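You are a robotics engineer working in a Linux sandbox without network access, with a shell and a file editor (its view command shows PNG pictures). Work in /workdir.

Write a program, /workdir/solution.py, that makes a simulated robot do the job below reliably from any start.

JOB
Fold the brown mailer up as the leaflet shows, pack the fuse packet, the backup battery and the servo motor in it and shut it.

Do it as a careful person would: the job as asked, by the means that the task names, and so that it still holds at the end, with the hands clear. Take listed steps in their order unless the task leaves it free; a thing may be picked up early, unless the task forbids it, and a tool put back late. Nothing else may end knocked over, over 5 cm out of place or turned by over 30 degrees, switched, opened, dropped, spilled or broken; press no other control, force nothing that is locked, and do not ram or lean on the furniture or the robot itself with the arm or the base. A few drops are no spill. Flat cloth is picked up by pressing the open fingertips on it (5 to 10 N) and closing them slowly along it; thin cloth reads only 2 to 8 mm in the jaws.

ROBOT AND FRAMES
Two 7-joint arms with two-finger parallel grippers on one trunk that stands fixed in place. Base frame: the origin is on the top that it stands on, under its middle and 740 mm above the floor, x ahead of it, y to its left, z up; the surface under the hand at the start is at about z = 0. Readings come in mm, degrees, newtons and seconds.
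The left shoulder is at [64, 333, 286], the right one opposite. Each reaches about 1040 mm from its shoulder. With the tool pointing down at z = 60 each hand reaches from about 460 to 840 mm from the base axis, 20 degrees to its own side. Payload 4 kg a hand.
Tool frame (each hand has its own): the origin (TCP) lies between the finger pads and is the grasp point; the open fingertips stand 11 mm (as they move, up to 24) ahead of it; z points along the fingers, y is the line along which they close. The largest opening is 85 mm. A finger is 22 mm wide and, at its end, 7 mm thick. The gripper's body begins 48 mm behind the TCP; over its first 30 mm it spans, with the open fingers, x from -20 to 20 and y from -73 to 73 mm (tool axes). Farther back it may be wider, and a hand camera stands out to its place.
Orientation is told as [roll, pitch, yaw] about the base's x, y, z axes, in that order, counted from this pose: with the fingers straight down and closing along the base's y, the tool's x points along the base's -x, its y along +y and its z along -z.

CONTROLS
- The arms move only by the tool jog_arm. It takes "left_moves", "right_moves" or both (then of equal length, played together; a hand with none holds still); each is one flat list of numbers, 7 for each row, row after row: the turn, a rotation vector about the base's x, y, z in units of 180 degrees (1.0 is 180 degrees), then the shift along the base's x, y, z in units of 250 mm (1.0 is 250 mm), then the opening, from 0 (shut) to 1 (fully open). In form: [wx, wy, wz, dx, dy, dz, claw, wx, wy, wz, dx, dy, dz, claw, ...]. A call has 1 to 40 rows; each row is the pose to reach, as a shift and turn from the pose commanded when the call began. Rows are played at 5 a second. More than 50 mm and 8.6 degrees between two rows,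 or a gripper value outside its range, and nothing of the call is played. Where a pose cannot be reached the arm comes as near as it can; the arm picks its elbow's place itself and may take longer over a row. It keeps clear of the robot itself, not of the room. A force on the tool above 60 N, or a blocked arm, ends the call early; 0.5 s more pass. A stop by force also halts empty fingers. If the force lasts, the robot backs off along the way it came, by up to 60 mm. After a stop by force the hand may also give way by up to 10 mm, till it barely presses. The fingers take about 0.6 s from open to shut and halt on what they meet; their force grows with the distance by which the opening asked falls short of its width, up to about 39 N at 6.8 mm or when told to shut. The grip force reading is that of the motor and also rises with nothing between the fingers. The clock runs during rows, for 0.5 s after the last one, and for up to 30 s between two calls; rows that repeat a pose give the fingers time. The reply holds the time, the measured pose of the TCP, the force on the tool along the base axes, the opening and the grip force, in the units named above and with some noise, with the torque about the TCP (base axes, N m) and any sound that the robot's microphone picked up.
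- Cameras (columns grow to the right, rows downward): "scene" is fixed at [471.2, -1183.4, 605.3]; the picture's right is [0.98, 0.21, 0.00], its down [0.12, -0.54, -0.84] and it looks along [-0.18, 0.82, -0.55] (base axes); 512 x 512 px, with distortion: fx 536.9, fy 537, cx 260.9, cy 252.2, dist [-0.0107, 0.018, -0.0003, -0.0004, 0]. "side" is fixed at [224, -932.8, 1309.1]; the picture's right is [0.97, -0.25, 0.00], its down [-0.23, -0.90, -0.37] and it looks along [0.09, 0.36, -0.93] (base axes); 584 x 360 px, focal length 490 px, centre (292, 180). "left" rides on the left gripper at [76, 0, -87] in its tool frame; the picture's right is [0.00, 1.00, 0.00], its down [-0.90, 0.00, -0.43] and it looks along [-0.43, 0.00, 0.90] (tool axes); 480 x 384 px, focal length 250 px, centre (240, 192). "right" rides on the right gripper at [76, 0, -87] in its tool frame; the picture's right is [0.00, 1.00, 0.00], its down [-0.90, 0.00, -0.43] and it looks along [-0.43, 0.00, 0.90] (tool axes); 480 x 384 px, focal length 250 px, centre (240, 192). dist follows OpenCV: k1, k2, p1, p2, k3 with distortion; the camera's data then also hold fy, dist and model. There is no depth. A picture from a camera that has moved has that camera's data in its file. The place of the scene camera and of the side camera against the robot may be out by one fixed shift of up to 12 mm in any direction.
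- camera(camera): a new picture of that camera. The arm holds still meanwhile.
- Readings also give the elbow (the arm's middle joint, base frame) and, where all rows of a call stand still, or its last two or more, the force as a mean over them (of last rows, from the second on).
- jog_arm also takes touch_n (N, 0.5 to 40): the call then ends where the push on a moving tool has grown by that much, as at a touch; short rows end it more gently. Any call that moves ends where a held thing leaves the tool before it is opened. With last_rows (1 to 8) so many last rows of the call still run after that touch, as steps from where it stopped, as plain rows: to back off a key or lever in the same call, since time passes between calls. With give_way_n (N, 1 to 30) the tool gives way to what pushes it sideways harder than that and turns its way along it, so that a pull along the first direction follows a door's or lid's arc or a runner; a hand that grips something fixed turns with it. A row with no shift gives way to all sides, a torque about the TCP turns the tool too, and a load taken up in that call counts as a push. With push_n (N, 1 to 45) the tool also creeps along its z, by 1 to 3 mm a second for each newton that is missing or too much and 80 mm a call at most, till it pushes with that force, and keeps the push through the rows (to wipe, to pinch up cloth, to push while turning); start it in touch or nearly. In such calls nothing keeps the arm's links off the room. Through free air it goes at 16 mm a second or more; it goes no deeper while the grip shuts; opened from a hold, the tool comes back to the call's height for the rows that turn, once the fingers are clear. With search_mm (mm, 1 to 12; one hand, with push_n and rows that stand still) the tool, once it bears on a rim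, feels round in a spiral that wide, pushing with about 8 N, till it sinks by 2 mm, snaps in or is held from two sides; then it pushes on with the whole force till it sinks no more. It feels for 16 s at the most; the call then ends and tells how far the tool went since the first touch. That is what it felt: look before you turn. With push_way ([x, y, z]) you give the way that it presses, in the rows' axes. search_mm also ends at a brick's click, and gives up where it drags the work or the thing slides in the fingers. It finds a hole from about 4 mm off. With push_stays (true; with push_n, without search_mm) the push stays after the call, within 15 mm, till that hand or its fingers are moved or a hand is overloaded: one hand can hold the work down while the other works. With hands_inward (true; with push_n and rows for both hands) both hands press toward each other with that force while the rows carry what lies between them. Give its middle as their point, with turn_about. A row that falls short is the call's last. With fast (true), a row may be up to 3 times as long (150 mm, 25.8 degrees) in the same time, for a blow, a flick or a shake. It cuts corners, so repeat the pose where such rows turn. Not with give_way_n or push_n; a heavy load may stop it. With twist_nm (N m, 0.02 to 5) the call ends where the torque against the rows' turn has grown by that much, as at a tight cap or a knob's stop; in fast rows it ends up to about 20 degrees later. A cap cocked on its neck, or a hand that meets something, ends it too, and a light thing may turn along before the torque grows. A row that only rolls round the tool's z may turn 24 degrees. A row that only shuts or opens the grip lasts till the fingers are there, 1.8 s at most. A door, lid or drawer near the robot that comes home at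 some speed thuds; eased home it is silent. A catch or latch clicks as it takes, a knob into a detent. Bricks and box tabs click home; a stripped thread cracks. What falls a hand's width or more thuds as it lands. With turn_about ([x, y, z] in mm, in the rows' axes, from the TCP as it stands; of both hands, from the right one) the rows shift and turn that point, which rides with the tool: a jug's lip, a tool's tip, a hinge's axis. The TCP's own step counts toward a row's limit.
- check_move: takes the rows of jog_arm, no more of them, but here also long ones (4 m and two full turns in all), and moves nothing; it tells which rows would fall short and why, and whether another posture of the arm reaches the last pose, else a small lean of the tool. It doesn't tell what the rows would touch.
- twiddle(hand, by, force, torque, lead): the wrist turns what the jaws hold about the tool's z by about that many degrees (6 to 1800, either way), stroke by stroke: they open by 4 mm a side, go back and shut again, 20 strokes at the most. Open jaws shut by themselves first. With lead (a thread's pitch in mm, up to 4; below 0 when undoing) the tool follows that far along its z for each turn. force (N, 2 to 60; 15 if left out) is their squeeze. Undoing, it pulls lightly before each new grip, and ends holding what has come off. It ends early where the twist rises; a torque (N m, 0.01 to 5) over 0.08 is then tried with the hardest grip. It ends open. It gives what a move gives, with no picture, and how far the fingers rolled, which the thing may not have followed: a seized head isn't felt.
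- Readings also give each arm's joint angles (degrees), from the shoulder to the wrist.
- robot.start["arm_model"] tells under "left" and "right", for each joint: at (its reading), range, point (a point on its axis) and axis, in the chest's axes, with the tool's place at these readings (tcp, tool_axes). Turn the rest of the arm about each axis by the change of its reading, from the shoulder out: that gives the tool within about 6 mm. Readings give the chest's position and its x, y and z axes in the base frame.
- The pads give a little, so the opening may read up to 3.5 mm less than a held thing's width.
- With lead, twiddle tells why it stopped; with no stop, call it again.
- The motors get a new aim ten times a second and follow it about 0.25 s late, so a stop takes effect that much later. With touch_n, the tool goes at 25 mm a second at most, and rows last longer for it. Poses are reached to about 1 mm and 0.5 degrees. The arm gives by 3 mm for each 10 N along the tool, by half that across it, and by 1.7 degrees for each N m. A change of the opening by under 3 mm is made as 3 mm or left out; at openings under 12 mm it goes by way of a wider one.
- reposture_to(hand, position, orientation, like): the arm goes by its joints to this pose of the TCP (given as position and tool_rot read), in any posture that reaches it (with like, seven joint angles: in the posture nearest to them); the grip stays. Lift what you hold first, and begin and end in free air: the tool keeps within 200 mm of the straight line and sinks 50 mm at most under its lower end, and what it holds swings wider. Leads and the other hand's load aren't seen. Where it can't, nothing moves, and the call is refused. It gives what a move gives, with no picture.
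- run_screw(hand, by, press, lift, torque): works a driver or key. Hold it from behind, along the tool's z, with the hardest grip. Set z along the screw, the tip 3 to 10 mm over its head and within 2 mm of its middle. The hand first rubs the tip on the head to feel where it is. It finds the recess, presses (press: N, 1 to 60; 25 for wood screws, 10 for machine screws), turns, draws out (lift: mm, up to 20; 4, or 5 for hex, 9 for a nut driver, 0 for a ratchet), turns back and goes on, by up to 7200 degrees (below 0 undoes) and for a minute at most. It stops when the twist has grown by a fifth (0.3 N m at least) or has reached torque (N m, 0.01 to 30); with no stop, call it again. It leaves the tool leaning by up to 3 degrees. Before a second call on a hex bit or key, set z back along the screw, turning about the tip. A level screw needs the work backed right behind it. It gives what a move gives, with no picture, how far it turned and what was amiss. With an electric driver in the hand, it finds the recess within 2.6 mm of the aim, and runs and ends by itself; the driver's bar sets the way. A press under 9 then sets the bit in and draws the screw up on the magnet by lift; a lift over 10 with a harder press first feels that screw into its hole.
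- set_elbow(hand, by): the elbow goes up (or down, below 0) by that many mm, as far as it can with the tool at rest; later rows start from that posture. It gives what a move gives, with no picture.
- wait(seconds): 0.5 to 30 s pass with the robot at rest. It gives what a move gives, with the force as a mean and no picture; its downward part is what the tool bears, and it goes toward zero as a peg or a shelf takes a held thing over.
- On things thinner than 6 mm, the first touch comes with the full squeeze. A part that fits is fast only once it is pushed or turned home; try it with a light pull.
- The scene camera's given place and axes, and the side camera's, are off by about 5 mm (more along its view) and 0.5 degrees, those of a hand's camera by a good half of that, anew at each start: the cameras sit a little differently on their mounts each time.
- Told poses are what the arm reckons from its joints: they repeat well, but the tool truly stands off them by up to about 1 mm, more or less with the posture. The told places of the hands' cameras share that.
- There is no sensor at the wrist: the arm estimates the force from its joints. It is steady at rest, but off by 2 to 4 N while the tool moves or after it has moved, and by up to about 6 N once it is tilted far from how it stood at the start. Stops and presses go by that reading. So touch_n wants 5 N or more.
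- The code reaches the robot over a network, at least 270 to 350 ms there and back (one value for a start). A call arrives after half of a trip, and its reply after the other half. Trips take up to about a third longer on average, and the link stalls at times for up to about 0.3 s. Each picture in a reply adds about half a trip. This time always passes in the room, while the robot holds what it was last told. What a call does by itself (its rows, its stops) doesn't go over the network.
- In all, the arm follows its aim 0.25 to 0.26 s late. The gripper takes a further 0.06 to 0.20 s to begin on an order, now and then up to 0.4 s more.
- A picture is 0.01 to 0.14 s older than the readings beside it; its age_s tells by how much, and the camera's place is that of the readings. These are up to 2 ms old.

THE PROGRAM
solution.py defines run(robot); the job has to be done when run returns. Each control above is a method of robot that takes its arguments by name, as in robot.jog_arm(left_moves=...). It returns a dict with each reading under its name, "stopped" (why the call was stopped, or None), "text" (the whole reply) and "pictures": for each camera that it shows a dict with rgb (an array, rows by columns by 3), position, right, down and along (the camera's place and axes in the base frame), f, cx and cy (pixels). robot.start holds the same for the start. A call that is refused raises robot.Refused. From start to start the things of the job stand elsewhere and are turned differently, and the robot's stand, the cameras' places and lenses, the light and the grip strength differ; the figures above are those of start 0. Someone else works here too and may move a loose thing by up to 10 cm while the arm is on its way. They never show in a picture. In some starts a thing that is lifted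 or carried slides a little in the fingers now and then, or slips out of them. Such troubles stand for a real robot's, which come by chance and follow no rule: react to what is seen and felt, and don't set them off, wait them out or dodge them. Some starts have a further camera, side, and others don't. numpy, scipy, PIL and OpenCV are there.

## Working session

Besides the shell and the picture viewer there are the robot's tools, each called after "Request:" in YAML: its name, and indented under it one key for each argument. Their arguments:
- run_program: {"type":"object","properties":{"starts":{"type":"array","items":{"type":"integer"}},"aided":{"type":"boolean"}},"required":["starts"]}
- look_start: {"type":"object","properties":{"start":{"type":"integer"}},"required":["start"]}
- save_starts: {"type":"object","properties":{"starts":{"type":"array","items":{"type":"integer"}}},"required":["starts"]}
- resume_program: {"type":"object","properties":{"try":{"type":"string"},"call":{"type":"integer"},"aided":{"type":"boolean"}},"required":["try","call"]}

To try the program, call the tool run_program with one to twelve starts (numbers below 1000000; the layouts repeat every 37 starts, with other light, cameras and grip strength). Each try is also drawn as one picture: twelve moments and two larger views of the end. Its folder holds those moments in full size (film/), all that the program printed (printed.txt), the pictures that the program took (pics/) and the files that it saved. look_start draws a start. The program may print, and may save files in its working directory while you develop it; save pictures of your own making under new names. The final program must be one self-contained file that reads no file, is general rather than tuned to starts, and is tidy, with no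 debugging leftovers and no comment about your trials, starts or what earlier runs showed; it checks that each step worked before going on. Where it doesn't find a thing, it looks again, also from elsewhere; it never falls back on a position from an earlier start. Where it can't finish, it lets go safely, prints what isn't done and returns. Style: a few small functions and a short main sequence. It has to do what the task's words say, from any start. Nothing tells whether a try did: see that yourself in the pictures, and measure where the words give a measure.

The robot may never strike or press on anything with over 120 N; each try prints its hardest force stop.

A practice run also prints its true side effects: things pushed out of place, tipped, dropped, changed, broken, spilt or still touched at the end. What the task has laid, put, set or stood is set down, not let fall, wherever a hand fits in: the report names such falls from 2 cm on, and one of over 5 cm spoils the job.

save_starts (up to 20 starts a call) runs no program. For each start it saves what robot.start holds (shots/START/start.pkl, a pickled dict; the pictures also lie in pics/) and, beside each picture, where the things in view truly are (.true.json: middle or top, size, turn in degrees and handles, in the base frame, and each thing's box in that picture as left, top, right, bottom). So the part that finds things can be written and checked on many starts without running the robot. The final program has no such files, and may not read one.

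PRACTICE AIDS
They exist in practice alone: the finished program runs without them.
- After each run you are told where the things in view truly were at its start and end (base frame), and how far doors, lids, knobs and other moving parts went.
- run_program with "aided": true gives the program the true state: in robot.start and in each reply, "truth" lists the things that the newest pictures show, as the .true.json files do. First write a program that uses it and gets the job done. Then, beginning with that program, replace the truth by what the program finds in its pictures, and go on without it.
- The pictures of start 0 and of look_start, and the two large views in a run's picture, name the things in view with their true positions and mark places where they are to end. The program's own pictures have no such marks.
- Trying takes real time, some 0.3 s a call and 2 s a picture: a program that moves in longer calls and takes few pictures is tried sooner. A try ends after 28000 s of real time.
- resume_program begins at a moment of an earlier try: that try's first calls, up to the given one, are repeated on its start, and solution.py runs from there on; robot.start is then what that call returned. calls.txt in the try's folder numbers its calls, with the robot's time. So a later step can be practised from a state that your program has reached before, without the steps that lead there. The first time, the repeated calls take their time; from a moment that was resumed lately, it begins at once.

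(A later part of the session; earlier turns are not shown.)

Request:
run_program:
  starts: [117,118,119,121,125,126,138,149,159,160,161,164]

```text
start 117: the program ran to its end; ended at 753 s after 310 calls; force stops 0; side effects: none; picture: runs/107_start117/film.png
truly, at the start (base frame, mm): brown mailer middle [333.0, -456.0, 2.0], turned -7.0 degrees; fuse packet middle [598.0, -399.0, 9.0], turned 108.0 degrees; brown mailer inside top [333.0, -452.0, 3.0], turned -7.0 degrees; backup battery middle [469.0, -615.0, 9.0], turned 35.0 degrees; servo motor middle [371.0, -680.0, 9.0], turned 15.0 degrees; brown mailer right front ear middle [442.0, -558.0, 2.0], turned to -0.0 degrees (shut 90.0, open 0.0); leaflet middle [596.0, -141.0, 133.0], turned -42.0 degrees; brown mailer right outer wall middle [462.0, -472.0, 2.0], turned to -0.0 degrees (shut 90.0, open 0.0); brown mailer right wall top middle [497.0, -476.0, 2.0], turned to 0.0 degrees (shut 90.0, open 0.0); brown mailer right inner wall middle [531.0, -480.0, 2.0], turned to 0.0 degrees (shut 90.0, open 0.0); brown mailer front wall middle [323.0, -545.0, 2.0], turned to 0.0 degrees (shut 90.0, open 0.0); brown mailer right back ear middle [463.0, -383.0, 2.0], turned to 0.0 degrees (shut 90.0, open 0.0); brown mailer tuck flap middle [363.0, -198.0, 2.0], turned to -0.0 degrees (shut 90.0, open 0.0); model arm hand middle [820.0, -681.0, 270.0], turned to -0.0 degrees (shut -15.0, open 90.0); model arm forearm middle [820.0, -670.0, 213.0], turned to -0.0 degrees (shut -15.0, open 95.0); brown mailer back wall middle [343.0, -368.0, 2.0], turned to -0.0 degrees (shut 90.0, open 0.0)
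truly, at the end (base frame, mm): brown mailer middle [415.0, -300.0, 2.0], turned -50.0 degrees; fuse packet middle [380.0, -261.0, 12.0], turned 39.0 degrees; backup battery middle [449.0, -342.0, 12.0], turned 40.0 degrees; servo motor middle [406.0, -306.0, 12.0], turned 39.0 degrees; pink cloth middle [146.0, -24.0, 17.0], its own corners [[87.0, -79.0, 1.0], [165.0, -61.0, 1.0], [229.0, 74.0, 1.0], [116.0, 59.0, 6.0]], 26% lying open; brown mailer right wall top middle [475.0, -374.0, 65.0], turned to 87.4 degrees (shut 90.0, open 0.0); brown mailer right front ear middle [450.0, -394.0, 32.0], turned to 89.5 degrees (shut 90.0, open 0.0); brown mailer right lid wing middle [470.0, -366.0, 39.0], turned to 93.1 degrees (shut 90.0, open 0.0); brown mailer lid middle [415.0, -300.0, 62.0], turned to 91.1 degrees (shut 90.0, open 0.0); brown mailer right outer wall middle [478.0, -376.0, 33.0], turned to 89.6 degrees (shut 90.0, open 0.0); brown mailer right inner wall middle [473.0, -371.0, 34.0], turned to 92.0 degrees (shut 90.0, open 0.0); brown mailer front wall middle [370.0, -337.0, 33.0], turned to 89.2 degrees (shut 90.0, open 0.0); brown mailer tuck flap middle [372.0, -336.0, 32.0], turned to 88.5 degrees (shut 90.0, open 0.0); brown mailer left wall top middle [354.0, -227.0, 64.0], turned to 91.5 degrees (shut 90.0, open 0.0); brown mailer right back ear middle [499.0, -354.0, 31.0], turned to 89.5 degrees (shut 90.0, open 0.0); blue cloth middle [-11.0, -152.0, 23.0], its own corners [[-11.0, -145.0, 1.0], [40.0, -192.0, 1.0], [78.0, -187.0, 3.0], [-72.0, -102.0, 16.0]], 18% lying open
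truly, parts that move: brown mailer right front ear turns from 90 (shut) to 0 (open) degrees: -0 at the start, -27.9 to 151.7 on the way, 89.5 at the end; brown mailer right outer wall turns from 90 (shut) to 0 (open) degrees: -0 at the start, -0 to 90.4 on the way, 89.6 at the end; brown mailer right wall top turns from 90 (shut) to 0 (open) degrees: 0 at the start, 0 to 88.8 on the way, 87.4 at the end; brown mailer right inner wall turns from 90 (shut) to 0 (open) degrees: 0 at the start, 0 to 125.4 on the way, 92 at the end; brown mailer front wall turns from 90 (shut) to 0 (open) degrees: 0 at the start, 0 to 147 on the way, 89.2 at the end; brown mailer right back ear turns from 90 (shut) to 0 (open) degrees: 0 at the start, -30.5 to 143.2 on the way, 89.5 at the end; brown mailer tuck flap turns from 90 (shut) to 0 (open) degrees: -0 at the start, -0 to 126.6 on the way, 88.5 at the end; model arm hand turns from -15 (shut) to 90 (open) degrees: -0 at the start, -0 to -0 on the way, -0 at the end

start 118: the program ran to its end; ended at 767 s after 303 calls; force stops 0; side effects: none; picture: runs/107_start118/film.png
truly, at the start (base frame, mm): brown mailer middle [287.0, -407.0, 2.0], turned -14.0 degrees; fuse packet middle [589.0, -367.0, 9.0], turned -142.0 degrees; brown mailer inside top [288.0, -403.0, 3.0], turned -14.0 degrees; backup battery middle [448.0, -605.0, 9.0], turned -85.0 degrees; servo motor middle [533.0, -546.0, 9.0], turned 15.0 degrees; leaflet middle [505.0, -83.0, 133.0], turned -42.0 degrees; brown mailer right front ear middle [382.0, -521.0, 2.0], turned to -0.0 degrees (shut 90.0, open 0.0); brown mailer right outer wall middle [413.0, -438.0, 2.0], turned to -0.0 degrees (shut 90.0, open 0.0); brown mailer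 right wall top middle [447.0, -447.0, 2.0], turned to 0.0 degrees (shut 90.0, open 0.0); brown mailer right inner wall middle [480.0, -455.0, 2.0], turned to 0.0 degrees (shut 90.0, open 0.0); brown mailer front wall middle [265.0, -493.0, 2.0], turned to 0.0 degrees (shut 90.0, open 0.0); brown mailer tuck flap middle [349.0, -155.0, 2.0], turned to -0.0 degrees (shut 90.0, open 0.0); brown mailer lid middle [329.0, -236.0, 2.0], turned to -0.0 degrees (shut 90.0, open 0.0); brown mailer right back ear middle [425.0, -351.0, 2.0], turned to 0.0 degrees (shut 90.0, open 0.0); pink cloth middle [146.0, -24.0, 17.0], its own corners [[87.0, -79.0, 1.0], [165.0, -61.0, 1.0], [229.0, 74.0, 1.0], [116.0, 59.0, 6.0]], 26% lying open; brown mailer left lid wing middle [222.0, -209.0, 2.0], turned to 0.0 degrees (shut 90.0, open 0.0)
truly, at the end (base frame, mm): brown mailer middle [409.0, -302.0, 2.0], turned -47.0 degrees; fuse packet middle [372.0, -263.0, 12.0], turned -137.0 degrees; backup battery middle [445.0, -340.0, 12.0], turned -136.0 degrees; servo motor middle [400.0, -307.0, 12.0], turned 43.0 degrees; pink cloth middle [146.0, -24.0, 17.0], its own corners [[87.0, -79.0, 1.0], [165.0, -61.0, 1.0], [229.0, 74.0, 1.0], [116.0, 59.0, 6.0]], 26% lying open; brown mailer right wall top middle [473.0, -372.0, 65.0], turned to 87.7 degrees (shut 90.0, open 0.0); brown mailer right front ear middle [449.0, -394.0, 32.0], turned to 89.5 degrees (shut 90.0, open 0.0); brown mailer right lid wing middle [468.0, -365.0, 39.0], turned to 90.9 degrees (shut 90.0, open 0.0); brown mailer lid middle [409.0, -302.0, 62.0], turned to 91.1 degrees (shut 90.0, open 0.0); brown mailer front wall middle [366.0, -341.0, 33.0], turned to 89.2 degrees (shut 90.0, open 0.0); brown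 mailer right outer wall middle [475.0, -374.0, 33.0], turned to 89.6 degrees (shut 90.0, open 0.0); brown mailer tuck flap middle [368.0, -339.0, 32.0], turned to 88.5 degrees (shut 90.0, open 0.0); brown mailer left wall top middle [344.0, -232.0, 64.0], turned to 91.9 degrees (shut 90.0, open 0.0); blue cloth middle [-11.0, -152.0, 23.0], its own corners [[-11.0, -145.0, 1.0], [40.0, -192.0, 1.0], [78.0, -187.0, 3.0], [-72.0, -102.0, 16.0]], 18% lying open; brown mailer left outer wall middle [342.0, -229.0, 33.0], turned to 89.6 degrees (shut 90.0, open 0.0); brown mailer left front ear middle [320.0, -254.0, 32.0], turned to 89.5 degrees (shut 90.0, open 0.0)
truly, parts that move: brown mailer right front ear turns from 90 (shut) to 0 (open) degrees: -0 at the start, -25.2 to 150.8 on the way, 89.5 at the end; brown mailer right outer wall turns from 90 (shut) to 0 (open) degrees: -0 at the start, -0 to 90.4 on the way, 89.6 at the end; brown mailer right wall top turns from 90 (shut) to 0 (open) degrees: 0 at the start, 0 to 89.3 on the way, 87.7 at the end; brown mailer right inner wall turns from 90 (shut) to 0 (open) degrees: 0 at the start, 0 to 126.7 on the way, 91.6 at the end; brown mailer front wall turns from 90 (shut) to 0 (open) degrees: 0 at the start, 0 to 145.5 on the way, 89.2 at the end; brown mailer tuck flap turns from 90 (shut) to 0 (open) degrees: -0 at the start, -0 to 128.1 on the way, 88.5 at the end; brown mailer lid turns from 90 (shut) to 0 (open) degrees: -0 at the start, -10.7 to 91.2 on the way, 91.1 at the end; brown mailer right back ear turns from 90 (shut) to 0 (open) degrees: 0 at the start, -35.6 to 144.7 on the way, 89.5 at the end

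start 119: the program ran to its end; ended at 737 s after 304 calls; force stops 0; side effects: none; picture: runs/107_start119/film.png
truly, at the start (base frame, mm): brown mailer middle [239.0, -465.0, 2.0], turned -50.0 degrees; fuse packet middle [456.0, -642.0, 9.0], turned -134.0 degrees; brown mailer inside top [242.0, -462.0, 3.0], turned -50.0 degrees; backup battery middle [614.0, -422.0, 9.0], turned 25.0 degrees; servo motor middle [533.0, -494.0, 9.0], turned -96.0 degrees; brown mailer right back ear middle [383.0, -502.0, 2.0], turned to 0.0 degrees (shut 90.0, open 0.0); brown mailer right lid wing middle [445.0, -437.0, 2.0], turned to 0.0 degrees (shut 90.0, open 0.0); brown mailer right outer wall middle [322.0, -565.0, 2.0], turned to -0.0 degrees (shut 90.0, open 0.0); pink cloth middle [146.0, -24.0, 17.0], its own corners [[87.0, -79.0, 1.0], [165.0, -61.0, 1.0], [229.0, 74.0, 1.0], [116.0, 59.0, 6.0]], 26% lying open; brown mailer right wall top middle [344.0, -592.0, 2.0], turned to 0.0 degrees (shut 90.0, open 0.0); brown mailer back wall middle [307.0, -408.0, 2.0], turned to -0.0 degrees (shut 90.0, open 0.0); brown mailer right inner wall middle [366.0, -618.0, 2.0], turned to 0.0 degrees (shut 90.0, open 0.0); brown mailer lid middle [375.0, -352.0, 2.0], turned to -0.0 degrees (shut 90.0, open 0.0); brown mailer right front ear middle [248.0, -614.0, 2.0], turned to -0.0 degrees (shut 90.0, open 0.0); brown mailer left lid wing middle [305.0, -267.0, 2.0], turned to 0.0 degrees (shut 90.0, open 0.0); leaflet middle [640.0, -208.0, 133.0], turned -42.0 degrees
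truly, at the end (base frame, mm): brown mailer middle [407.0, -306.0, 2.0], turned -49.0 degrees; fuse packet middle [370.0, -266.0, 12.0], turned -140.0 degrees; brown mailer inside top [410.0, -304.0, 3.0], turned -49.0 degrees; backup battery middle [441.0, -344.0, 12.0], turned 42.0 degrees; servo motor middle [414.0, -301.0, 12.0], turned -139.0 degrees; pink cloth middle [146.0, -24.0, 17.0], its own corners [[87.0, -79.0, 1.0], [165.0, -61.0, 1.0], [229.0, 74.0, 1.0], [116.0, 59.0, 6.0]], 26% lying open; brown mailer right wall top middle [470.0, -378.0, 65.0], turned to 84.7 degrees (shut 90.0, open 0.0); brown mailer right lid wing middle [464.0, -371.0, 39.0], turned to 92.4 degrees (shut 90.0, open 0.0); brown mailer lid middle [407.0, -306.0, 62.0], turned to 91.1 degrees (shut 90.0, open 0.0); brown mailer right inner wall middle [467.0, -375.0, 34.0], turned to 94.6 degrees (shut 90.0, open 0.0); brown mailer right outer wall middle [472.0, -381.0, 33.0], turned to 89.6 degrees (shut 90.0, open 0.0); brown mailer front wall middle [364.0, -345.0, 33.0], turned to 89.2 degrees (shut 90.0, open 0.0); brown mailer tuck flap middle [366.0, -343.0, 32.0], turned to 88.4 degrees (shut 90.0, open 0.0); brown mailer left wall top middle [345.0, -235.0, 64.0], turned to 91.8 degrees (shut 90.0, open 0.0); brown mailer right back ear middle [493.0, -357.0, 31.0], turned to 89.5 degrees (shut 90.0, open 0.0); blue cloth middle [-11.0, -152.0, 23.0], its own corners [[-11.0, -145.0, 1.0], [40.0, -192.0, 1.0], [78.0, -187.0, 3.0], [-72.0, -102.0, 16.0]], 18% lying open
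truly, parts that move: brown mailer right back ear turns from 90 (shut) to 0 (open) degrees: 0 at the start, -41.5 to 144.9 on the way, 89.5 at the end; brown mailer right lid wing turns from 90 (shut) to 0 (open) degrees: 0 at the start, -0.7 to 169.6 on the way, 92.4 at the end; brown mailer right outer wall turns from 90 (shut) to 0 (open) degrees: -0 at the start, -0 to 90.4 on the way, 89.6 at the end; brown mailer right wall top turns from 90 (shut) to 0 (open) degrees: 0 at the start, -1.2 to 86.5 on the way, 84.7 at the end; brown mailer back wall turns from 90 (shut) to 0 (open) degrees: -0 at the start, -0 to 151.5 on the way, 91.2 at the end; brown mailer right inner wall turns from 90 (shut) to 0 (open) degrees: 0 at the start, 0 to 126.5 on the way, 94.6 at the end; brown mailer lid turns from 90 (shut) to 0 (open) degrees: -0 at the start, -11.9 to 91.2 on the way, 91.1 at the end; brown mailer right front ear turns from 90 (shut) to 0 (open) degrees: -0 at the start, -10 to 153.2 on the way, 89.5 at the end

start 121: the program ran to its end; ended at 810 s after 325 calls; force stops 0; side effects: none; picture: runs/107_start121/film.png
truly, at the start (base frame, mm): brown mailer middle [251.0, -466.0, 2.0], turned -28.0 degrees; fuse packet middle [499.0, -439.0, 9.0], turned 71.0 degrees; brown mailer inside top [253.0, -462.0, 3.0], turned -28.0 degrees; backup battery middle [648.0, -387.0, 9.0], turned 158.0 degrees; servo motor middle [553.0, -514.0, 9.0], turned -109.0 degrees; leaflet middle [546.0, -113.0, 133.0], turned -42.0 degrees; brown mailer right inner wall middle [427.0, -559.0, 2.0], turned to 0.0 degrees (shut 90.0, open 0.0); brown mailer right wall top middle [397.0, -543.0, 2.0], turned to 0.0 degrees (shut 90.0, open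 0.0); brown mailer right outer wall middle [366.0, -527.0, 2.0], turned to -0.0 degrees (shut 90.0, open 0.0); brown mailer right front ear middle [317.0, -600.0, 2.0], turned to -0.0 degrees (shut 90.0, open 0.0); brown mailer right back ear middle [399.0, -445.0, 2.0], turned to 0.0 degrees (shut 90.0, open 0.0); brown mailer front wall middle [210.0, -544.0, 2.0], turned to 0.0 degrees (shut 90.0, open 0.0); brown mailer right lid wing middle [432.0, -362.0, 2.0], turned to 0.0 degrees (shut 90.0, open 0.0); brown mailer back wall middle [293.0, -387.0, 2.0], turned to -0.0 degrees (shut 90.0, open 0.0); brown mailer tuck flap middle [374.0, -236.0, 2.0], turned to -0.0 degrees (shut 90.0, open 0.0); brown mailer lid middle [334.0, -310.0, 2.0], turned to -0.0 degrees (shut 90.0, open 0.0)
truly, at the end (base frame, mm): brown mailer middle [411.0, -304.0, 2.0], turned -50.0 degrees; fuse packet middle [377.0, -264.0, 12.0], turned 40.0 degrees; brown mailer inside top [414.0, -302.0, 3.0], turned -50.0 degrees; backup battery middle [447.0, -343.0, 12.0], turned 42.0 degrees; servo motor middle [420.0, -302.0, 12.0], turned -139.0 degrees; pink cloth middle [146.0, -24.0, 17.0], its own corners [[87.0, -79.0, 1.0], [165.0, -61.0, 1.0], [229.0, 74.0, 1.0], [116.0, 59.0, 6.0]], 26% lying open; brown mailer right wall top middle [473.0, -377.0, 65.0], turned to 88.1 degrees (shut 90.0, open 0.0); brown mailer right front ear middle [448.0, -398.0, 32.0], turned to 89.5 degrees (shut 90.0, open 0.0); brown mailer right lid wing middle [467.0, -369.0, 39.0], turned to 92.2 degrees (shut 90.0, open 0.0); brown mailer lid middle [411.0, -304.0, 62.0], turned to 91.1 degrees (shut 90.0, open 0.0); brown mailer right outer wall middle [475.0, -379.0, 33.0], turned to 89.6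 degrees (shut 90.0, open 0.0); brown mailer right inner wall middle [470.0, -374.0, 34.0], turned to 91.2 degrees (shut 90.0, open 0.0); brown mailer front wall middle [367.0, -342.0, 33.0], turned to 89.2 degrees (shut 90.0, open 0.0); brown mailer tuck flap middle [369.0, -340.0, 32.0], turned to 88.4 degrees (shut 90.0, open 0.0); brown mailer left wall top middle [350.0, -231.0, 64.0], turned to 91.5 degrees (shut 90.0, open 0.0); brown mailer right back ear middle [496.0, -356.0, 31.0], turned to 89.5 degrees (shut 90.0, open 0.0)
truly, parts that move: brown mailer right inner wall turns from 90 (shut) to 0 (open) degrees: 0 at the start, 0 to 126 on the way, 91.2 at the end; brown mailer right wall top turns from 90 (shut) to 0 (open) degrees: 0 at the start, -0.8 to 89.8 on the way, 88.1 at the end; brown mailer right outer wall turns from 90 (shut) to 0 (open) degrees: -0 at the start, -0 to 90.4 on the way, 89.6 at the end; brown mailer right front ear turns from 90 (shut) to 0 (open) degrees: -0 at the start, -18.7 to 149.7 on the way, 89.5 at the end; brown mailer right back ear turns from 90 (shut) to 0 (open) degrees: 0 at the start, -35.1 to 146.8 on the way, 89.5 at the end; brown mailer front wall turns from 90 (shut) to 0 (open) degrees: 0 at the start, 0 to 143.2 on the way, 89.2 at the end; brown mailer right lid wing turns from 90 (shut) to 0 (open) degrees: 0 at the start, -1.1 to 169.7 on the way, 92.2 at the end; brown mailer back wall turns from 90 (shut) to 0 (open) degrees: -0 at the start, -0 to 149.9 on the way, 91.2 at the end

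start 125: the program ran to its end; ended at 757 s after 317 calls; force stops 0; side effects: none; picture: runs/107_start125/film.png
truly, at the start (base frame, mm): brown mailer middle [242.0, -384.0, 2.0], turned -37.0 degrees; fuse packet middle [429.0, -658.0, 9.0], turned 7.0 degrees; brown mailer inside top [245.0, -381.0, 3.0], turned -37.0 degrees; backup battery middle [511.0, -369.0, 9.0], turned -111.0 degrees; servo motor middle [329.0, -632.0, 9.0], turned -10.0 degrees; leaflet middle [585.0, -159.0, 133.0], turned -47.0 degrees; brown mailer right inner wall middle [401.0, -504.0, 2.0], turned to 0.0 degrees (shut 90.0, open 0.0); brown mailer right wall top middle [374.0, -483.0, 2.0], turned to 0.0 degrees (shut 90.0, open 0.0); brown mailer right outer wall middle [346.0, -462.0, 2.0], turned to -0.0 degrees (shut 90.0, open 0.0); brown mailer right back ear middle [391.0, -387.0, 2.0], turned to 0.0 degrees (shut 90.0, open 0.0); brown mailer right front ear middle [285.0, -526.0, 2.0], turned to -0.0 degrees (shut 90.0, open 0.0); brown mailer right lid wing middle [437.0, -309.0, 2.0], turned to 0.0 degrees (shut 90.0, open 0.0); brown mailer tuck flap middle [400.0, -176.0, 2.0], turned to -0.0 degrees (shut 90.0, open 0.0); brown mailer back wall middle [296.0, -313.0, 2.0], turned to -0.0 degrees (shut 90.0, open 0.0); brown mailer front wall middle [189.0, -454.0, 2.0], turned to 0.0 degrees (shut 90.0, open 0.0); brown mailer lid middle [349.0, -243.0, 2.0], turned to -0.0 degrees (shut 90.0, open 0.0)
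truly, at the end (base frame, mm): brown mailer middle [410.0, -298.0, 2.0], turned -50.0 degrees; fuse packet middle [375.0, -257.0, 12.0], turned 40.0 degrees; servo motor middle [418.0, -295.0, 12.0], turned -140.0 degrees; pink cloth middle [146.0, -24.0, 17.0], its own corners [[87.0, -79.0, 1.0], [165.0, -61.0, 1.0], [229.0, 74.0, 1.0], [116.0, 59.0, 6.0]], 26% lying open; brown mailer right wall top middle [471.0, -372.0, 65.0], turned to 87.1 degrees (shut 90.0, open 0.0); brown mailer right front ear middle [446.0, -392.0, 32.0], turned to 89.5 degrees (shut 90.0, open 0.0); brown mailer right lid wing middle [466.0, -364.0, 39.0], turned to 92.1 degrees (shut 90.0, open 0.0); brown mailer right outer wall middle [473.0, -374.0, 33.0], turned to 89.6 degrees (shut 90.0, open 0.0); brown mailer right inner wall middle [468.0, -369.0, 34.0], turned to 92.2 degrees (shut 90.0, open 0.0); brown mailer lid middle [410.0, -298.0, 62.0], turned to 91.1 degrees (shut 90.0, open 0.0); brown mailer front wall middle [365.0, -335.0, 33.0], turned to 89.2 degrees (shut 90.0, open 0.0); brown mailer tuck flap middle [368.0, -333.0, 32.0], turned to 88.4 degrees (shut 90.0, open 0.0); brown mailer left wall top middle [349.0, -225.0, 65.0], turned to 87.3 degrees (shut 90.0, open 0.0); brown mailer right back ear middle [495.0, -352.0, 31.0], turned to 89.5 degrees (shut 90.0, open 0.0); blue cloth middle [-11.0, -152.0, 23.0], its own corners [[-11.0, -145.0, 1.0], [40.0, -192.0, 1.0], [78.0, -187.0, 3.0], [-72.0, -102.0, 16.0]], 18% lying open; brown mailer left outer wall middle [347.0, -222.0, 33.0], turned to 89.6 degrees (shut 90.0, open 0.0)
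truly, parts that move: brown mailer right inner wall turns from 90 (shut) to 0 (open) degrees: 0 at the start, 0 to 126.7 on the way, 92.2 at the end; brown mailer right wall top turns from 90 (shut) to 0 (open) degrees: 0 at the start, -0.1 to 90 on the way, 87.1 at the end; brown mailer right outer wall turns from 90 (shut) to 0 (open) degrees: -0 at the start, -0 to 90.4 on the way, 89.6 at the end; brown mailer right back ear turns from 90 (shut) to 0 (open) degrees: 0 at the start, -30.8 to 147.9 on the way, 89.5 at the end; brown mailer right front ear turns from 90 (shut) to 0 (open) degrees: -0 at the start, -25.2 to 148.9 on the way, 89.5 at the end; brown mailer right lid wing turns from 90 (shut) to 0 (open) degrees: 0 at the start, -1.3 to 167.7 on the way, 92.1 at the end; brown mailer tuck flap turns from 90 (shut) to 0 (open) degrees: -0 at the start, -0 to 125.4 on the way, 88.4 at the end; brown mailer back wall turns from 90 (shut) to 0 (open) degrees: -0 at the start, -0 to 148.9 on the way, 91.2 at the end

start 126: the program ran to its end; ended at 780 s after 326 calls; force stops 0; side effects: none; picture: runs/107_start126/film.png
truly, at the start (base frame, mm): brown mailer middle [276.0, -401.0, 2.0], turned -35.0 degrees; fuse packet middle [561.0, -392.0, 9.0], turned 49.0 degrees; brown mailer inside top [278.0, -398.0, 3.0], turned -35.0 degrees; backup battery middle [567.0, -521.0, 9.0], turned -160.0 degrees; servo motor middle [456.0, -636.0, 9.0], turned 7.0 degrees; leaflet middle [630.0, -192.0, 133.0], turned -47.0 degrees; brown mailer right inner wall middle [440.0, -515.0, 2.0], turned to 0.0 degrees (shut 90.0, open 0.0); brown mailer right wall top middle [412.0, -495.0, 2.0], turned to 0.0 degrees (shut 90.0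, open 0.0); brown mailer right front ear middle [325.0, -542.0, 2.0], turned to -0.0 degrees (shut 90.0, open 0.0); brown mailer right outer wall middle [383.0, -476.0, 2.0], turned to -0.0 degrees (shut 90.0, open 0.0); brown mailer right back ear middle [425.0, -398.0, 2.0], turned to 0.0 degrees (shut 90.0, open 0.0); brown mailer tuck flap middle [425.0, -188.0, 2.0], turned to -0.0 degrees (shut 90.0, open 0.0); brown mailer front wall middle [226.0, -474.0, 2.0], turned to 0.0 degrees (shut 90.0, open 0.0); model arm hand middle [820.0, -681.0, 270.0], turned to -0.0 degrees (shut -15.0, open 90.0); model arm forearm middle [820.0, -670.0, 213.0], turned to -0.0 degrees (shut -15.0, open 95.0); brown mailer right lid wing middle [468.0, -319.0, 2.0], turned to 0.0 degrees (shut 90.0, open 0.0)
truly, at the end (base frame, mm): brown mailer middle [407.0, -304.0, 2.0], turned -50.0 degrees; fuse packet middle [372.0, -264.0, 12.0], turned 40.0 degrees; brown mailer inside top [410.0, -301.0, 3.0], turned -50.0 degrees; backup battery middle [441.0, -344.0, 12.0], turned -139.0 degrees; servo motor middle [398.0, -309.0, 12.0], turned 40.0 degrees; pink cloth middle [146.0, -24.0, 17.0], its own corners [[87.0, -79.0, 1.0], [165.0, -61.0, 1.0], [229.0, 74.0, 1.0], [116.0, 59.0, 6.0]], 26% lying open; brown mailer right wall top middle [467.0, -377.0, 65.0], turned to 86.8 degrees (shut 90.0, open 0.0); brown mailer right front ear middle [442.0, -398.0, 32.0], turned to 89.5 degrees (shut 90.0, open 0.0); brown mailer right lid wing middle [462.0, -369.0, 39.0], turned to 92.6 degrees (shut 90.0, open 0.0); brown mailer right outer wall middle [469.0, -379.0, 33.0], turned to 89.6 degrees (shut 90.0, open 0.0); brown mailer right inner wall middle [465.0, -374.0,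 34.0], turned to 92.5 degrees (shut 90.0, open 0.0); brown mailer lid middle [407.0, -303.0, 62.0], turned to 91.1 degrees (shut 90.0, open 0.0); brown mailer front wall middle [362.0, -341.0, 33.0], turned to 89.2 degrees (shut 90.0, open 0.0); brown mailer tuck flap middle [364.0, -339.0, 32.0], turned to 88.5 degrees (shut 90.0, open 0.0); brown mailer left wall top middle [346.0, -230.0, 65.0], turned to 83.5 degrees (shut 90.0, open 0.0); brown mailer right back ear middle [491.0, -357.0, 31.0], turned to 89.5 degrees (shut 90.0, open 0.0)
truly, parts that move: brown mailer right inner wall turns from 90 (shut) to 0 (open) degrees: 0 at the start, 0 to 125.7 on the way, 92.5 at the end; brown mailer right wall top turns from 90 (shut) to 0 (open) degrees: 0 at the start, 0 to 88 on the way, 86.8 at the end; brown mailer right front ear turns from 90 (shut) to 0 (open) degrees: -0 at the start, -17 to 150.7 on the way, 89.5 at the end; brown mailer right outer wall turns from 90 (shut) to 0 (open) degrees: -0 at the start, -0 to 90.5 on the way, 89.6 at the end; brown mailer right back ear turns from 90 (shut) to 0 (open) degrees: 0 at the start, -39 to 142.8 on the way, 89.5 at the end; brown mailer tuck flap turns from 90 (shut) to 0 (open) degrees: -0 at the start, -0 to 125.8 on the way, 88.5 at the end; brown mailer front wall turns from 90 (shut) to 0 (open) degrees: 0 at the start, 0 to 142.5 on the way, 89.2 at the end; model arm hand turns from -15 (shut) to 90 (open) degrees: -0 at the start, -0 to -0 on the way, -0 at the end

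start 138: the program ran to its end; ended at 765 s after 319 calls; force stops 0; side effects: none; picture: runs/107_start138/film.png
truly, at the start (base frame, mm): brown mailer middle [250.0, -416.0, 2.0], turned -73.0 degrees; fuse packet middle [515.0, -578.0, 9.0], turned -169.0 degrees; brown mailer inside top [254.0, -415.0, 3.0], turned -73.0 degrees; backup battery middle [603.0, -464.0, 9.0], turned 107.0 degrees; servo motor middle [431.0, -663.0, 9.0], turned -110.0 degrees; leaflet middle [625.0, -197.0, 133.0], turned -47.0 degrees; brown mailer right inner wall middle [309.0, -607.0, 2.0], turned to 0.0 degrees (shut 90.0, open 0.0); brown mailer right wall top middle [299.0, -574.0, 2.0], turned to 0.0 degrees (shut 90.0, open 0.0); brown mailer right back ear middle [369.0, -506.0, 2.0], turned to 0.0 degrees (shut 90.0, open 0.0); brown mailer right outer wall middle [288.0, -541.0, 2.0], turned to -0.0 degrees (shut 90.0, open 0.0); brown mailer right lid wing middle [452.0, -470.0, 2.0], turned to 0.0 degrees (shut 90.0, open 0.0); brown mailer right front ear middle [202.0, -557.0, 2.0], turned to -0.0 degrees (shut 90.0, open 0.0); brown mailer left lid wing middle [386.0, -259.0, 2.0], turned to 0.0 degrees (shut 90.0, open 0.0); brown mailer back wall middle [335.0, -390.0, 2.0], turned to -0.0 degrees (shut 90.0, open 0.0); brown mailer tuck flap middle [499.0, -340.0, 2.0], turned to -0.0 degrees (shut 90.0, open 0.0); brown mailer lid middle [419.0, -364.0, 2.0], turned to -0.0 degrees (shut 90.0, open 0.0)
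truly, at the end (base frame, mm): brown mailer middle [417.0, -301.0, 2.0], turned -48.0 degrees; fuse packet middle [379.0, -261.0, 12.0], turned -137.0 degrees; brown mailer inside top [420.0, -299.0, 3.0], turned -48.0 degrees; backup battery middle [451.0, -339.0, 12.0], turned 42.0 degrees; servo motor middle [424.0, -296.0, 12.0], turned -138.0 degrees; pink cloth middle [146.0, -24.0, 17.0], its own corners [[87.0, -79.0, 1.0], [165.0, -61.0, 1.0], [229.0, 74.0, 1.0], [116.0, 59.0, 6.0]], 26% lying open; brown mailer right wall top middle [481.0, -372.0, 65.0], turned to 90.8 degrees (shut 90.0, open 0.0); brown mailer right front ear middle [457.0, -394.0, 32.0], turned to 89.5 degrees (shut 90.0, open 0.0); brown mailer right lid wing middle [475.0, -364.0, 39.0], turned to 94.2 degrees (shut 90.0, open 0.0); brown mailer lid middle [417.0, -301.0, 62.0], turned to 91.1 degrees (shut 90.0, open 0.0); brown mailer front wall middle [374.0, -340.0, 33.0], turned to 89.2 degrees (shut 90.0, open 0.0); brown mailer tuck flap middle [377.0, -338.0, 32.0], turned to 88.5 degrees (shut 90.0, open 0.0); brown mailer right outer wall middle [483.0, -375.0, 33.0], turned to 89.6 degrees (shut 90.0, open 0.0); brown mailer right inner wall middle [479.0, -369.0, 33.0], turned to 88.6 degrees (shut 90.0, open 0.0); brown mailer left wall top middle [353.0, -231.0, 64.0], turned to 92.0 degrees (shut 90.0, open 0.0); brown mailer right back ear middle [504.0, -351.0, 31.0], turned to 89.5 degrees (shut 90.0, open 0.0)
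truly, parts that move: brown mailer right inner wall turns from 90 (shut) to 0 (open) degrees: 0 at the start, 0 to 126.7 on the way, 88.6 at the end; brown mailer right wall top turns from 90 (shut) to 0 (open) degrees: 0 at the start, 0 to 92.2 on the way, 90.8 at the end; brown mailer right back ear turns from 90 (shut) to 0 (open) degrees: 0 at the start, -39.3 to 148.5 on the way, 89.5 at the end; brown mailer right outer wall turns from 90 (shut) to 0 (open) degrees: -0 at the start, -0 to 90.4 on the way, 89.6 at the end; brown mailer right lid wing turns from 90 (shut) to 0 (open) degrees: 0 at the start, -0.9 to 170.2 on the way, 94.2 at the end; brown mailer right front ear turns from 90 (shut) to 0 (open) degrees: -0 at the start, -11.2 to 151.9 on the way, 89.5 at the end; brown mailer left lid wing turns from 90 (shut) to 0 (open) degrees: 0 at the start, -15.5 to 171.4 on the way, 97.3 at the end; brown mailer back wall turns from 90 (shut) to 0 (open) degrees: -0 at the start, -0.1 to 151 on the way, 91.2 at the end

start 149: the program ran to its end; ended at 771 s after 324 calls; force stops 0; side effects: none; picture: runs/107_start149/film.png
truly, at the start (base frame, mm): brown mailer middle [245.0, -408.0, 2.0], turned -59.0 degrees; fuse packet middle [528.0, -557.0, 9.0], turned -49.0 degrees; brown mailer inside top [248.0, -405.0, 3.0], turned -59.0 degrees; backup battery middle [580.0, -491.0, 9.0], turned -89.0 degrees; servo motor middle [468.0, -623.0, 9.0], turned -56.0 degrees; leaflet middle [511.0, -84.0, 133.0], turned -46.0 degrees; brown mailer right inner wall middle [347.0, -578.0, 2.0], turned to 0.0 degrees (shut 90.0, open 0.0); brown mailer right back ear middle [382.0, -465.0, 2.0], turned to 0.0 degrees (shut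 90.0, open 0.0); brown mailer right wall top middle [330.0, -549.0, 2.0], turned to 0.0 degrees (shut 90.0, open 0.0); brown mailer right lid wing middle [453.0, -411.0, 2.0], turned to 0.0 degrees (shut 90.0, open 0.0); brown mailer right outer wall middle [312.0, -519.0, 2.0], turned to -0.0 degrees (shut 90.0, open 0.0); model arm forearm middle [820.0, -670.0, 213.0], turned to -0.0 degrees (shut -15.0, open 95.0); brown mailer right front ear middle [232.0, -556.0, 2.0], turned to -0.0 degrees (shut 90.0, open 0.0); model arm upper link middle [820.0, -660.0, 129.0], turned to -0.0 degrees (shut -15.0, open 55.0); brown mailer back wall middle [321.0, -361.0, 2.0], turned to -0.0 degrees (shut 90.0, open 0.0); brown mailer lid middle [396.0, -316.0, 2.0], turned to -0.0 degrees (shut 90.0, open 0.0)
truly, at the end (base frame, mm): brown mailer middle [421.0, -301.0, 2.0], turned -48.0 degrees; fuse packet middle [382.0, -261.0, 12.0], turned -138.0 degrees; brown mailer inside top [424.0, -298.0, 3.0], turned -48.0 degrees; backup battery middle [456.0, -338.0, 12.0], turned -137.0 degrees; servo motor middle [428.0, -296.0, 12.0], turned -138.0 degrees; pink cloth middle [146.0, -24.0, 17.0], its own corners [[87.0, -79.0, 1.0], [165.0, -61.0, 1.0], [229.0, 74.0, 1.0], [116.0, 59.0, 6.0]], 26% lying open; brown mailer right wall top middle [484.0, -372.0, 65.0], turned to 87.4 degrees (shut 90.0, open 0.0); brown mailer right front ear middle [460.0, -394.0, 32.0], turned to 89.5 degrees (shut 90.0, open 0.0); brown mailer right lid wing middle [479.0, -364.0, 39.0], turned to 93.7 degrees (shut 90.0, open 0.0); brown mailer lid middle [421.0, -301.0, 62.0], turned to 91.1 degrees (shut 90.0, open 0.0); brown mailer front wall middle [378.0, -340.0, 33.0], turned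 to 89.2 degrees (shut 90.0, open 0.0); brown mailer tuck flap middle [380.0, -338.0, 32.0], turned to 88.5 degrees (shut 90.0, open 0.0); brown mailer right inner wall middle [482.0, -369.0, 34.0], turned to 91.9 degrees (shut 90.0, open 0.0); brown mailer right outer wall middle [487.0, -375.0, 33.0], turned to 89.6 degrees (shut 90.0, open 0.0); brown mailer left wall top middle [358.0, -230.0, 65.0], turned to 85.7 degrees (shut 90.0, open 0.0); brown mailer right back ear middle [508.0, -351.0, 31.0], turned to 89.5 degrees (shut 90.0, open 0.0)
truly, parts that move: brown mailer right inner wall turns from 90 (shut) to 0 (open) degrees: 0 at the start, 0 to 126 on the way, 91.9 at the end; brown mailer right back ear turns from 90 (shut) to 0 (open) degrees: 0 at the start, -35.1 to 145.5 on the way, 89.5 at the end; brown mailer right wall top turns from 90 (shut) to 0 (open) degrees: 0 at the start, -1 to 89.1 on the way, 87.4 at the end; brown mailer right lid wing turns from 90 (shut) to 0 (open) degrees: 0 at the start, -0.9 to 169.5 on the way, 93.7 at the end; brown mailer right outer wall turns from 90 (shut) to 0 (open) degrees: -0 at the start, -0.5 to 90.4 on the way, 89.6 at the end; model arm forearm turns from -15 (shut) to 95 (open) degrees: -0 at the start, -0 to -0 on the way, -0 at the end; brown mailer right front ear turns from 90 (shut) to 0 (open) degrees: -0 at the start, -13.8 to 152.8 on the way, 89.5 at the end; model arm upper link turns from -15 (shut) to 55 (open) degrees: -0 at the start, -0 to -0 on the way, -0 at the end

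start 159: the program ran to its end; ended at 738 s after 292 calls; force stops 0; side effects: none; picture: runs/107_start159/film.png
truly, at the start (base frame, mm): brown mailer middle [296.0, -397.0, 2.0], turned -71.0 degrees; fuse packet middle [491.0, -528.0, 9.0], turned 133.0 degrees; brown mailer inside top [300.0, -395.0, 3.0], turned -71.0 degrees; backup battery middle [599.0, -528.0, 9.0], turned 61.0 degrees; servo motor middle [491.0, -674.0, 9.0], turned -51.0 degrees; leaflet middle [564.0, -120.0, 133.0], turned -41.0 degrees; brown mailer right back ear middle [419.0, -481.0, 2.0], turned to 0.0 degrees (shut 90.0, open 0.0); brown mailer right inner wall middle [362.0, -584.0, 2.0], turned to 0.0 degrees (shut 90.0, open 0.0); brown mailer right wall top middle [351.0, -552.0, 2.0], turned to 0.0 degrees (shut 90.0, open 0.0); brown mailer right lid wing middle [500.0, -442.0, 2.0], turned to 0.0 degrees (shut 90.0, open 0.0); brown mailer right outer wall middle [339.0, -519.0, 2.0], turned to -0.0 degrees (shut 90.0, open 0.0); brown mailer back wall middle [380.0, -367.0, 2.0], turned to -0.0 degrees (shut 90.0, open 0.0); brown mailer right front ear middle [254.0, -539.0, 2.0], turned to -0.0 degrees (shut 90.0, open 0.0); brown mailer lid middle [463.0, -338.0, 2.0], turned to -0.0 degrees (shut 90.0, open 0.0); brown mailer tuck flap middle [542.0, -310.0, 2.0], turned to -0.0 degrees (shut 90.0, open 0.0); brown mailer front wall middle [213.0, -426.0, 2.0], turned to 0.0 degrees (shut 90.0, open 0.0)
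truly, at the end (base frame, mm): brown mailer middle [414.0, -301.0, 2.0], turned -49.0 degrees; fuse packet middle [376.0, -260.0, 12.0], turned 41.0 degrees; backup battery middle [446.0, -342.0, 12.0], turned 40.0 degrees; servo motor middle [419.0, -297.0, 12.0], turned -139.0 degrees; pink cloth middle [181.0, -59.0, 17.0], its own corners [[122.0, -114.0, 1.0], [200.0, -96.0, 1.0], [264.0, 38.0, 1.0], [152.0, 24.0, 6.0]], 26% lying open; brown mailer right wall top middle [476.0, -373.0, 65.0], turned to 82.8 degrees (shut 90.0, open 0.0); brown mailer right front ear middle [452.0, -394.0, 32.0], turned to 89.5 degrees (shut 90.0, open 0.0); brown mailer right lid wing middle [471.0, -366.0, 39.0], turned to 93.2 degrees (shut 90.0, open 0.0); brown mailer lid middle [414.0, -301.0, 62.0], turned to 91.1 degrees (shut 90.0, open 0.0); brown mailer right inner wall middle [474.0, -370.0, 34.0], turned to 96.4 degrees (shut 90.0, open 0.0); brown mailer right outer wall middle [479.0, -376.0, 33.0], turned to 89.6 degrees (shut 90.0, open 0.0); brown mailer front wall middle [370.0, -339.0, 33.0], turned to 89.2 degrees (shut 90.0, open 0.0); brown mailer tuck flap middle [373.0, -337.0, 32.0], turned to 88.5 degrees (shut 90.0, open 0.0); brown mailer left wall top middle [352.0, -229.0, 65.0], turned to 86.7 degrees (shut 90.0, open 0.0); blue cloth middle [24.0, -187.0, 23.0], its own corners [[24.0, -181.0, 1.0], [75.0, -227.0, 1.0], [113.0, -222.0, 3.0], [-37.0, -138.0, 16.0]], 18% lying open; brown mailer right back ear middle [500.0, -353.0, 31.0], turned to 89.5 degrees (shut 90.0, open 0.0)
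truly, parts that move: brown mailer right back ear turns from 90 (shut) to 0 (open) degrees: 0 at the start, -38.3 to 143.7 on the way, 89.5 at the end; brown mailer right inner wall turns from 90 (shut) to 0 (open) degrees: 0 at the start, 0 to 125.1 on the way, 96.4 at the end; brown mailer right wall top turns from 90 (shut) to 0 (open) degrees: 0 at the start, -0.8 to 84.3 on the way, 82.8 at the end; brown mailer right lid wing turns from 90 (shut) to 0 (open) degrees: 0 at the start, -0.8 to 169.8 on the way, 93.2 at the end; brown mailer right outer wall turns from 90 (shut) to 0 (open) degrees: -0 at the start, -0 to 90.5 on the way, 89.6 at the end; brown mailer back wall turns from 90 (shut) to 0 (open) degrees: -0 at the start, -0 to 150.7 on the way, 91.2 at the end; brown mailer right front ear turns from 90 (shut) to 0 (open) degrees: -0 at the start, -7.8 to 153 on the way, 89.5 at the end; brown mailer lid turns from 90 (shut) to 0 (open) degrees: -0 at the start, -11.2 to 91.2 on the way, 91.1 at the end

start 160: the program ran to its end; ended at 785 s after 317 calls; force stops 0; side effects: none; picture: runs/107_start160/film.png
truly, at the start (base frame, mm): brown mailer middle [271.0, -450.0, 2.0], turned -71.0 degrees; fuse packet middle [633.0, -412.0, 9.0], turned 100.0 degrees; brown mailer inside top [275.0, -449.0, 3.0], turned -71.0 degrees; backup battery middle [510.0, -593.0, 9.0], turned -163.0 degrees; servo motor middle [536.0, -507.0, 9.0], turned -83.0 degrees; leaflet middle [519.0, -95.0, 133.0], turned -38.0 degrees; brown mailer right lid wing middle [474.0, -498.0, 2.0], turned to 0.0 degrees (shut 90.0, open 0.0); brown mailer right back ear middle [393.0, -536.0, 2.0], turned to 0.0 degrees (shut 90.0, open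 0.0); brown mailer lid middle [438.0, -394.0, 2.0], turned to -0.0 degrees (shut 90.0, open 0.0); brown mailer right wall top middle [324.0, -606.0, 2.0], turned to 0.0 degrees (shut 90.0, open 0.0); brown mailer right outer wall middle [313.0, -573.0, 2.0], turned to -0.0 degrees (shut 90.0, open 0.0); brown mailer right inner wall middle [335.0, -639.0, 2.0], turned to 0.0 degrees (shut 90.0, open 0.0); brown mailer back wall middle [355.0, -422.0, 2.0], turned to -0.0 degrees (shut 90.0, open 0.0); brown mailer tuck flap middle [517.0, -367.0, 2.0], turned to -0.0 degrees (shut 90.0, open 0.0); model arm forearm middle [820.0, -670.0, 213.0], turned to -0.0 degrees (shut -15.0, open 95.0); brown mailer right front ear middle [226.0, -593.0, 2.0], turned to -0.0 degrees (shut 90.0, open 0.0)
truly, at the end (base frame, mm): brown mailer middle [411.0, -304.0, 2.0], turned -49.0 degrees; fuse packet middle [377.0, -263.0, 12.0], turned 41.0 degrees; brown mailer inside top [414.0, -301.0, 3.0], turned -49.0 degrees; backup battery middle [445.0, -345.0, 12.0], turned -139.0 degrees; servo motor middle [418.0, -301.0, 12.0], turned -138.0 degrees; pink cloth middle [146.0, -24.0, 17.0], its own corners [[87.0, -79.0, 1.0], [165.0, -61.0, 1.0], [229.0, 74.0, 1.0], [116.0, 59.0, 6.0]], 26% lying open; brown mailer right wall top middle [473.0, -376.0, 65.0], turned to 86.2 degrees (shut 90.0, open 0.0); brown mailer right front ear middle [449.0, -397.0, 32.0], turned to 89.5 degrees (shut 90.0, open 0.0); brown mailer right lid wing middle [468.0, -369.0, 39.0], turned to 91.1 degrees (shut 90.0, open 0.0); brown mailer lid middle [411.0, -304.0, 62.0], turned to 91.1 degrees (shut 90.0, open 0.0); brown mailer right outer wall middle [475.0, -378.0, 33.0], turned to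 89.6 degrees (shut 90.0, open 0.0); brown mailer right inner wall middle [471.0, -373.0, 34.0], turned to 93.1 degrees (shut 90.0, open 0.0); brown mailer front wall middle [367.0, -342.0, 33.0], turned to 89.2 degrees (shut 90.0, open 0.0); brown mailer tuck flap middle [369.0, -340.0, 32.0], turned to 88.4 degrees (shut 90.0, open 0.0); brown mailer left wall top middle [349.0, -232.0, 64.0], turned to 93.0 degrees (shut 90.0, open 0.0); brown mailer right back ear middle [497.0, -355.0, 31.0], turned to 89.5 degrees (shut 90.0, open 0.0)
truly, parts that move: brown mailer right lid wing turns from 90 (shut) to 0 (open) degrees: 0 at the start, -0.6 to 168.9 on the way, 91.1 at the end; brown mailer right back ear turns from 90 (shut) to 0 (open) degrees: 0 at the start, -40.6 to 147.1 on the way, 89.5 at the end; brown mailer lid turns from 90 (shut) to 0 (open) degrees: -0 at the start, -10.8 to 91.2 on the way, 91.1 at the end; brown mailer right wall top turns from 90 (shut) to 0 (open) degrees: 0 at the start, -1 to 87.6 on the way, 86.2 at the end; brown mailer right outer wall turns from 90 (shut) to 0 (open) degrees: -0 at the start, -0.1 to 90.4 on the way, 89.6 at the end; brown mailer right inner wall turns from 90 (shut) to 0 (open) degrees: 0 at the start, 0 to 127 on the way, 93.1 at the end; brown mailer back wall turns from 90 (shut) to 0 (open) degrees: -0 at the start, -0 to 151.3 on the way, 91.2 at the end; brown mailer tuck flap turns from 90 (shut) to 0 (open) degrees: -0 at the start, -0 to 126.7 on the way, 88.4 at the end

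start 161: the program ran to its end; ended at 736 s after 310 calls; force stops 0; side effects: none; picture: runs/107_start161/film.png
truly, at the start (base frame, mm): brown mailer middle [239.0, -376.0, 2.0], turned -50.0 degrees; fuse packet middle [545.0, -521.0, 9.0], turned 40.0 degrees; brown mailer inside top [242.0, -373.0, 3.0], turned -50.0 degrees; backup battery middle [431.0, -678.0, 9.0], turned -41.0 degrees; servo motor middle [476.0, -577.0, 9.0], turned -93.0 degrees; brown mailer right inner wall middle [367.0, -528.0, 2.0], turned to 0.0 degrees (shut 90.0, open 0.0); brown mailer right wall top middle [345.0, -502.0, 2.0], turned to 0.0 degrees (shut 90.0, open 0.0); brown mailer right outer wall middle [322.0, -475.0, 2.0], turned to -0.0 degrees (shut 90.0, open 0.0); brown mailer right back ear middle [384.0, -412.0, 2.0], turned to 0.0 degrees (shut 90.0, open 0.0); brown mailer right front ear middle [249.0, -524.0, 2.0], turned to -0.0 degrees (shut 90.0, open 0.0); leaflet middle [580.0, -153.0, 133.0], turned -45.0 degrees; brown mailer right lid wing middle [445.0, -347.0, 2.0], turned to 0.0 degrees (shut 90.0, open 0.0); brown mailer left lid wing middle [304.0, -178.0, 2.0], turned to 0.0 degrees (shut 90.0, open 0.0); brown mailer tuck flap middle [438.0, -209.0, 2.0], turned to -0.0 degrees (shut 90.0, open 0.0); model arm upper link middle [820.0, -660.0, 129.0], turned to -0.0 degrees (shut -15.0, open 55.0); brown mailer back wall middle [307.0, -319.0, 2.0], turned to -0.0 degrees (shut 90.0, open 0.0)
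truly, at the end (base frame, mm): brown mailer middle [411.0, -303.0, 2.0], turned -48.0 degrees; fuse packet middle [373.0, -263.0, 12.0], turned 42.0 degrees; brown mailer inside top [414.0, -301.0, 3.0], turned -48.0 degrees; backup battery middle [446.0, -340.0, 12.0], turned -138.0 degrees; servo motor middle [418.0, -299.0, 12.0], turned -139.0 degrees; pink cloth middle [146.0, -24.0, 17.0], its own corners [[87.0, -79.0, 1.0], [165.0, -61.0, 1.0], [229.0, 74.0, 1.0], [116.0, 59.0, 6.0]], 26% lying open; brown mailer right wall top middle [474.0, -375.0, 65.0], turned to 79.0 degrees (shut 90.0, open 0.0); brown mailer right front ear middle [449.0, -396.0, 32.0], turned to 89.5 degrees (shut 90.0, open 0.0); brown mailer right lid wing middle [468.0, -367.0, 39.0], turned to 93.5 degrees (shut 90.0, open 0.0); brown mailer lid middle [411.0, -303.0, 62.0], turned to 91.1 degrees (shut 90.0, open 0.0); brown mailer right inner wall middle [471.0, -372.0, 35.0], turned to 100.2 degrees (shut 90.0, open 0.0); brown mailer right outer wall middle [476.0, -377.0, 33.0], turned to 89.7 degrees (shut 90.0, open 0.0); brown mailer front wall middle [367.0, -342.0, 33.0], turned to 89.2 degrees (shut 90.0, open 0.0); brown mailer tuck flap middle [369.0, -340.0, 32.0], turned to 88.5 degrees (shut 90.0, open 0.0); brown mailer left wall top middle [347.0, -232.0, 64.0], turned to 92.6 degrees (shut 90.0, open 0.0); brown mailer right back ear middle [497.0, -354.0, 31.0], turned to 89.5 degrees (shut 90.0, open 0.0)
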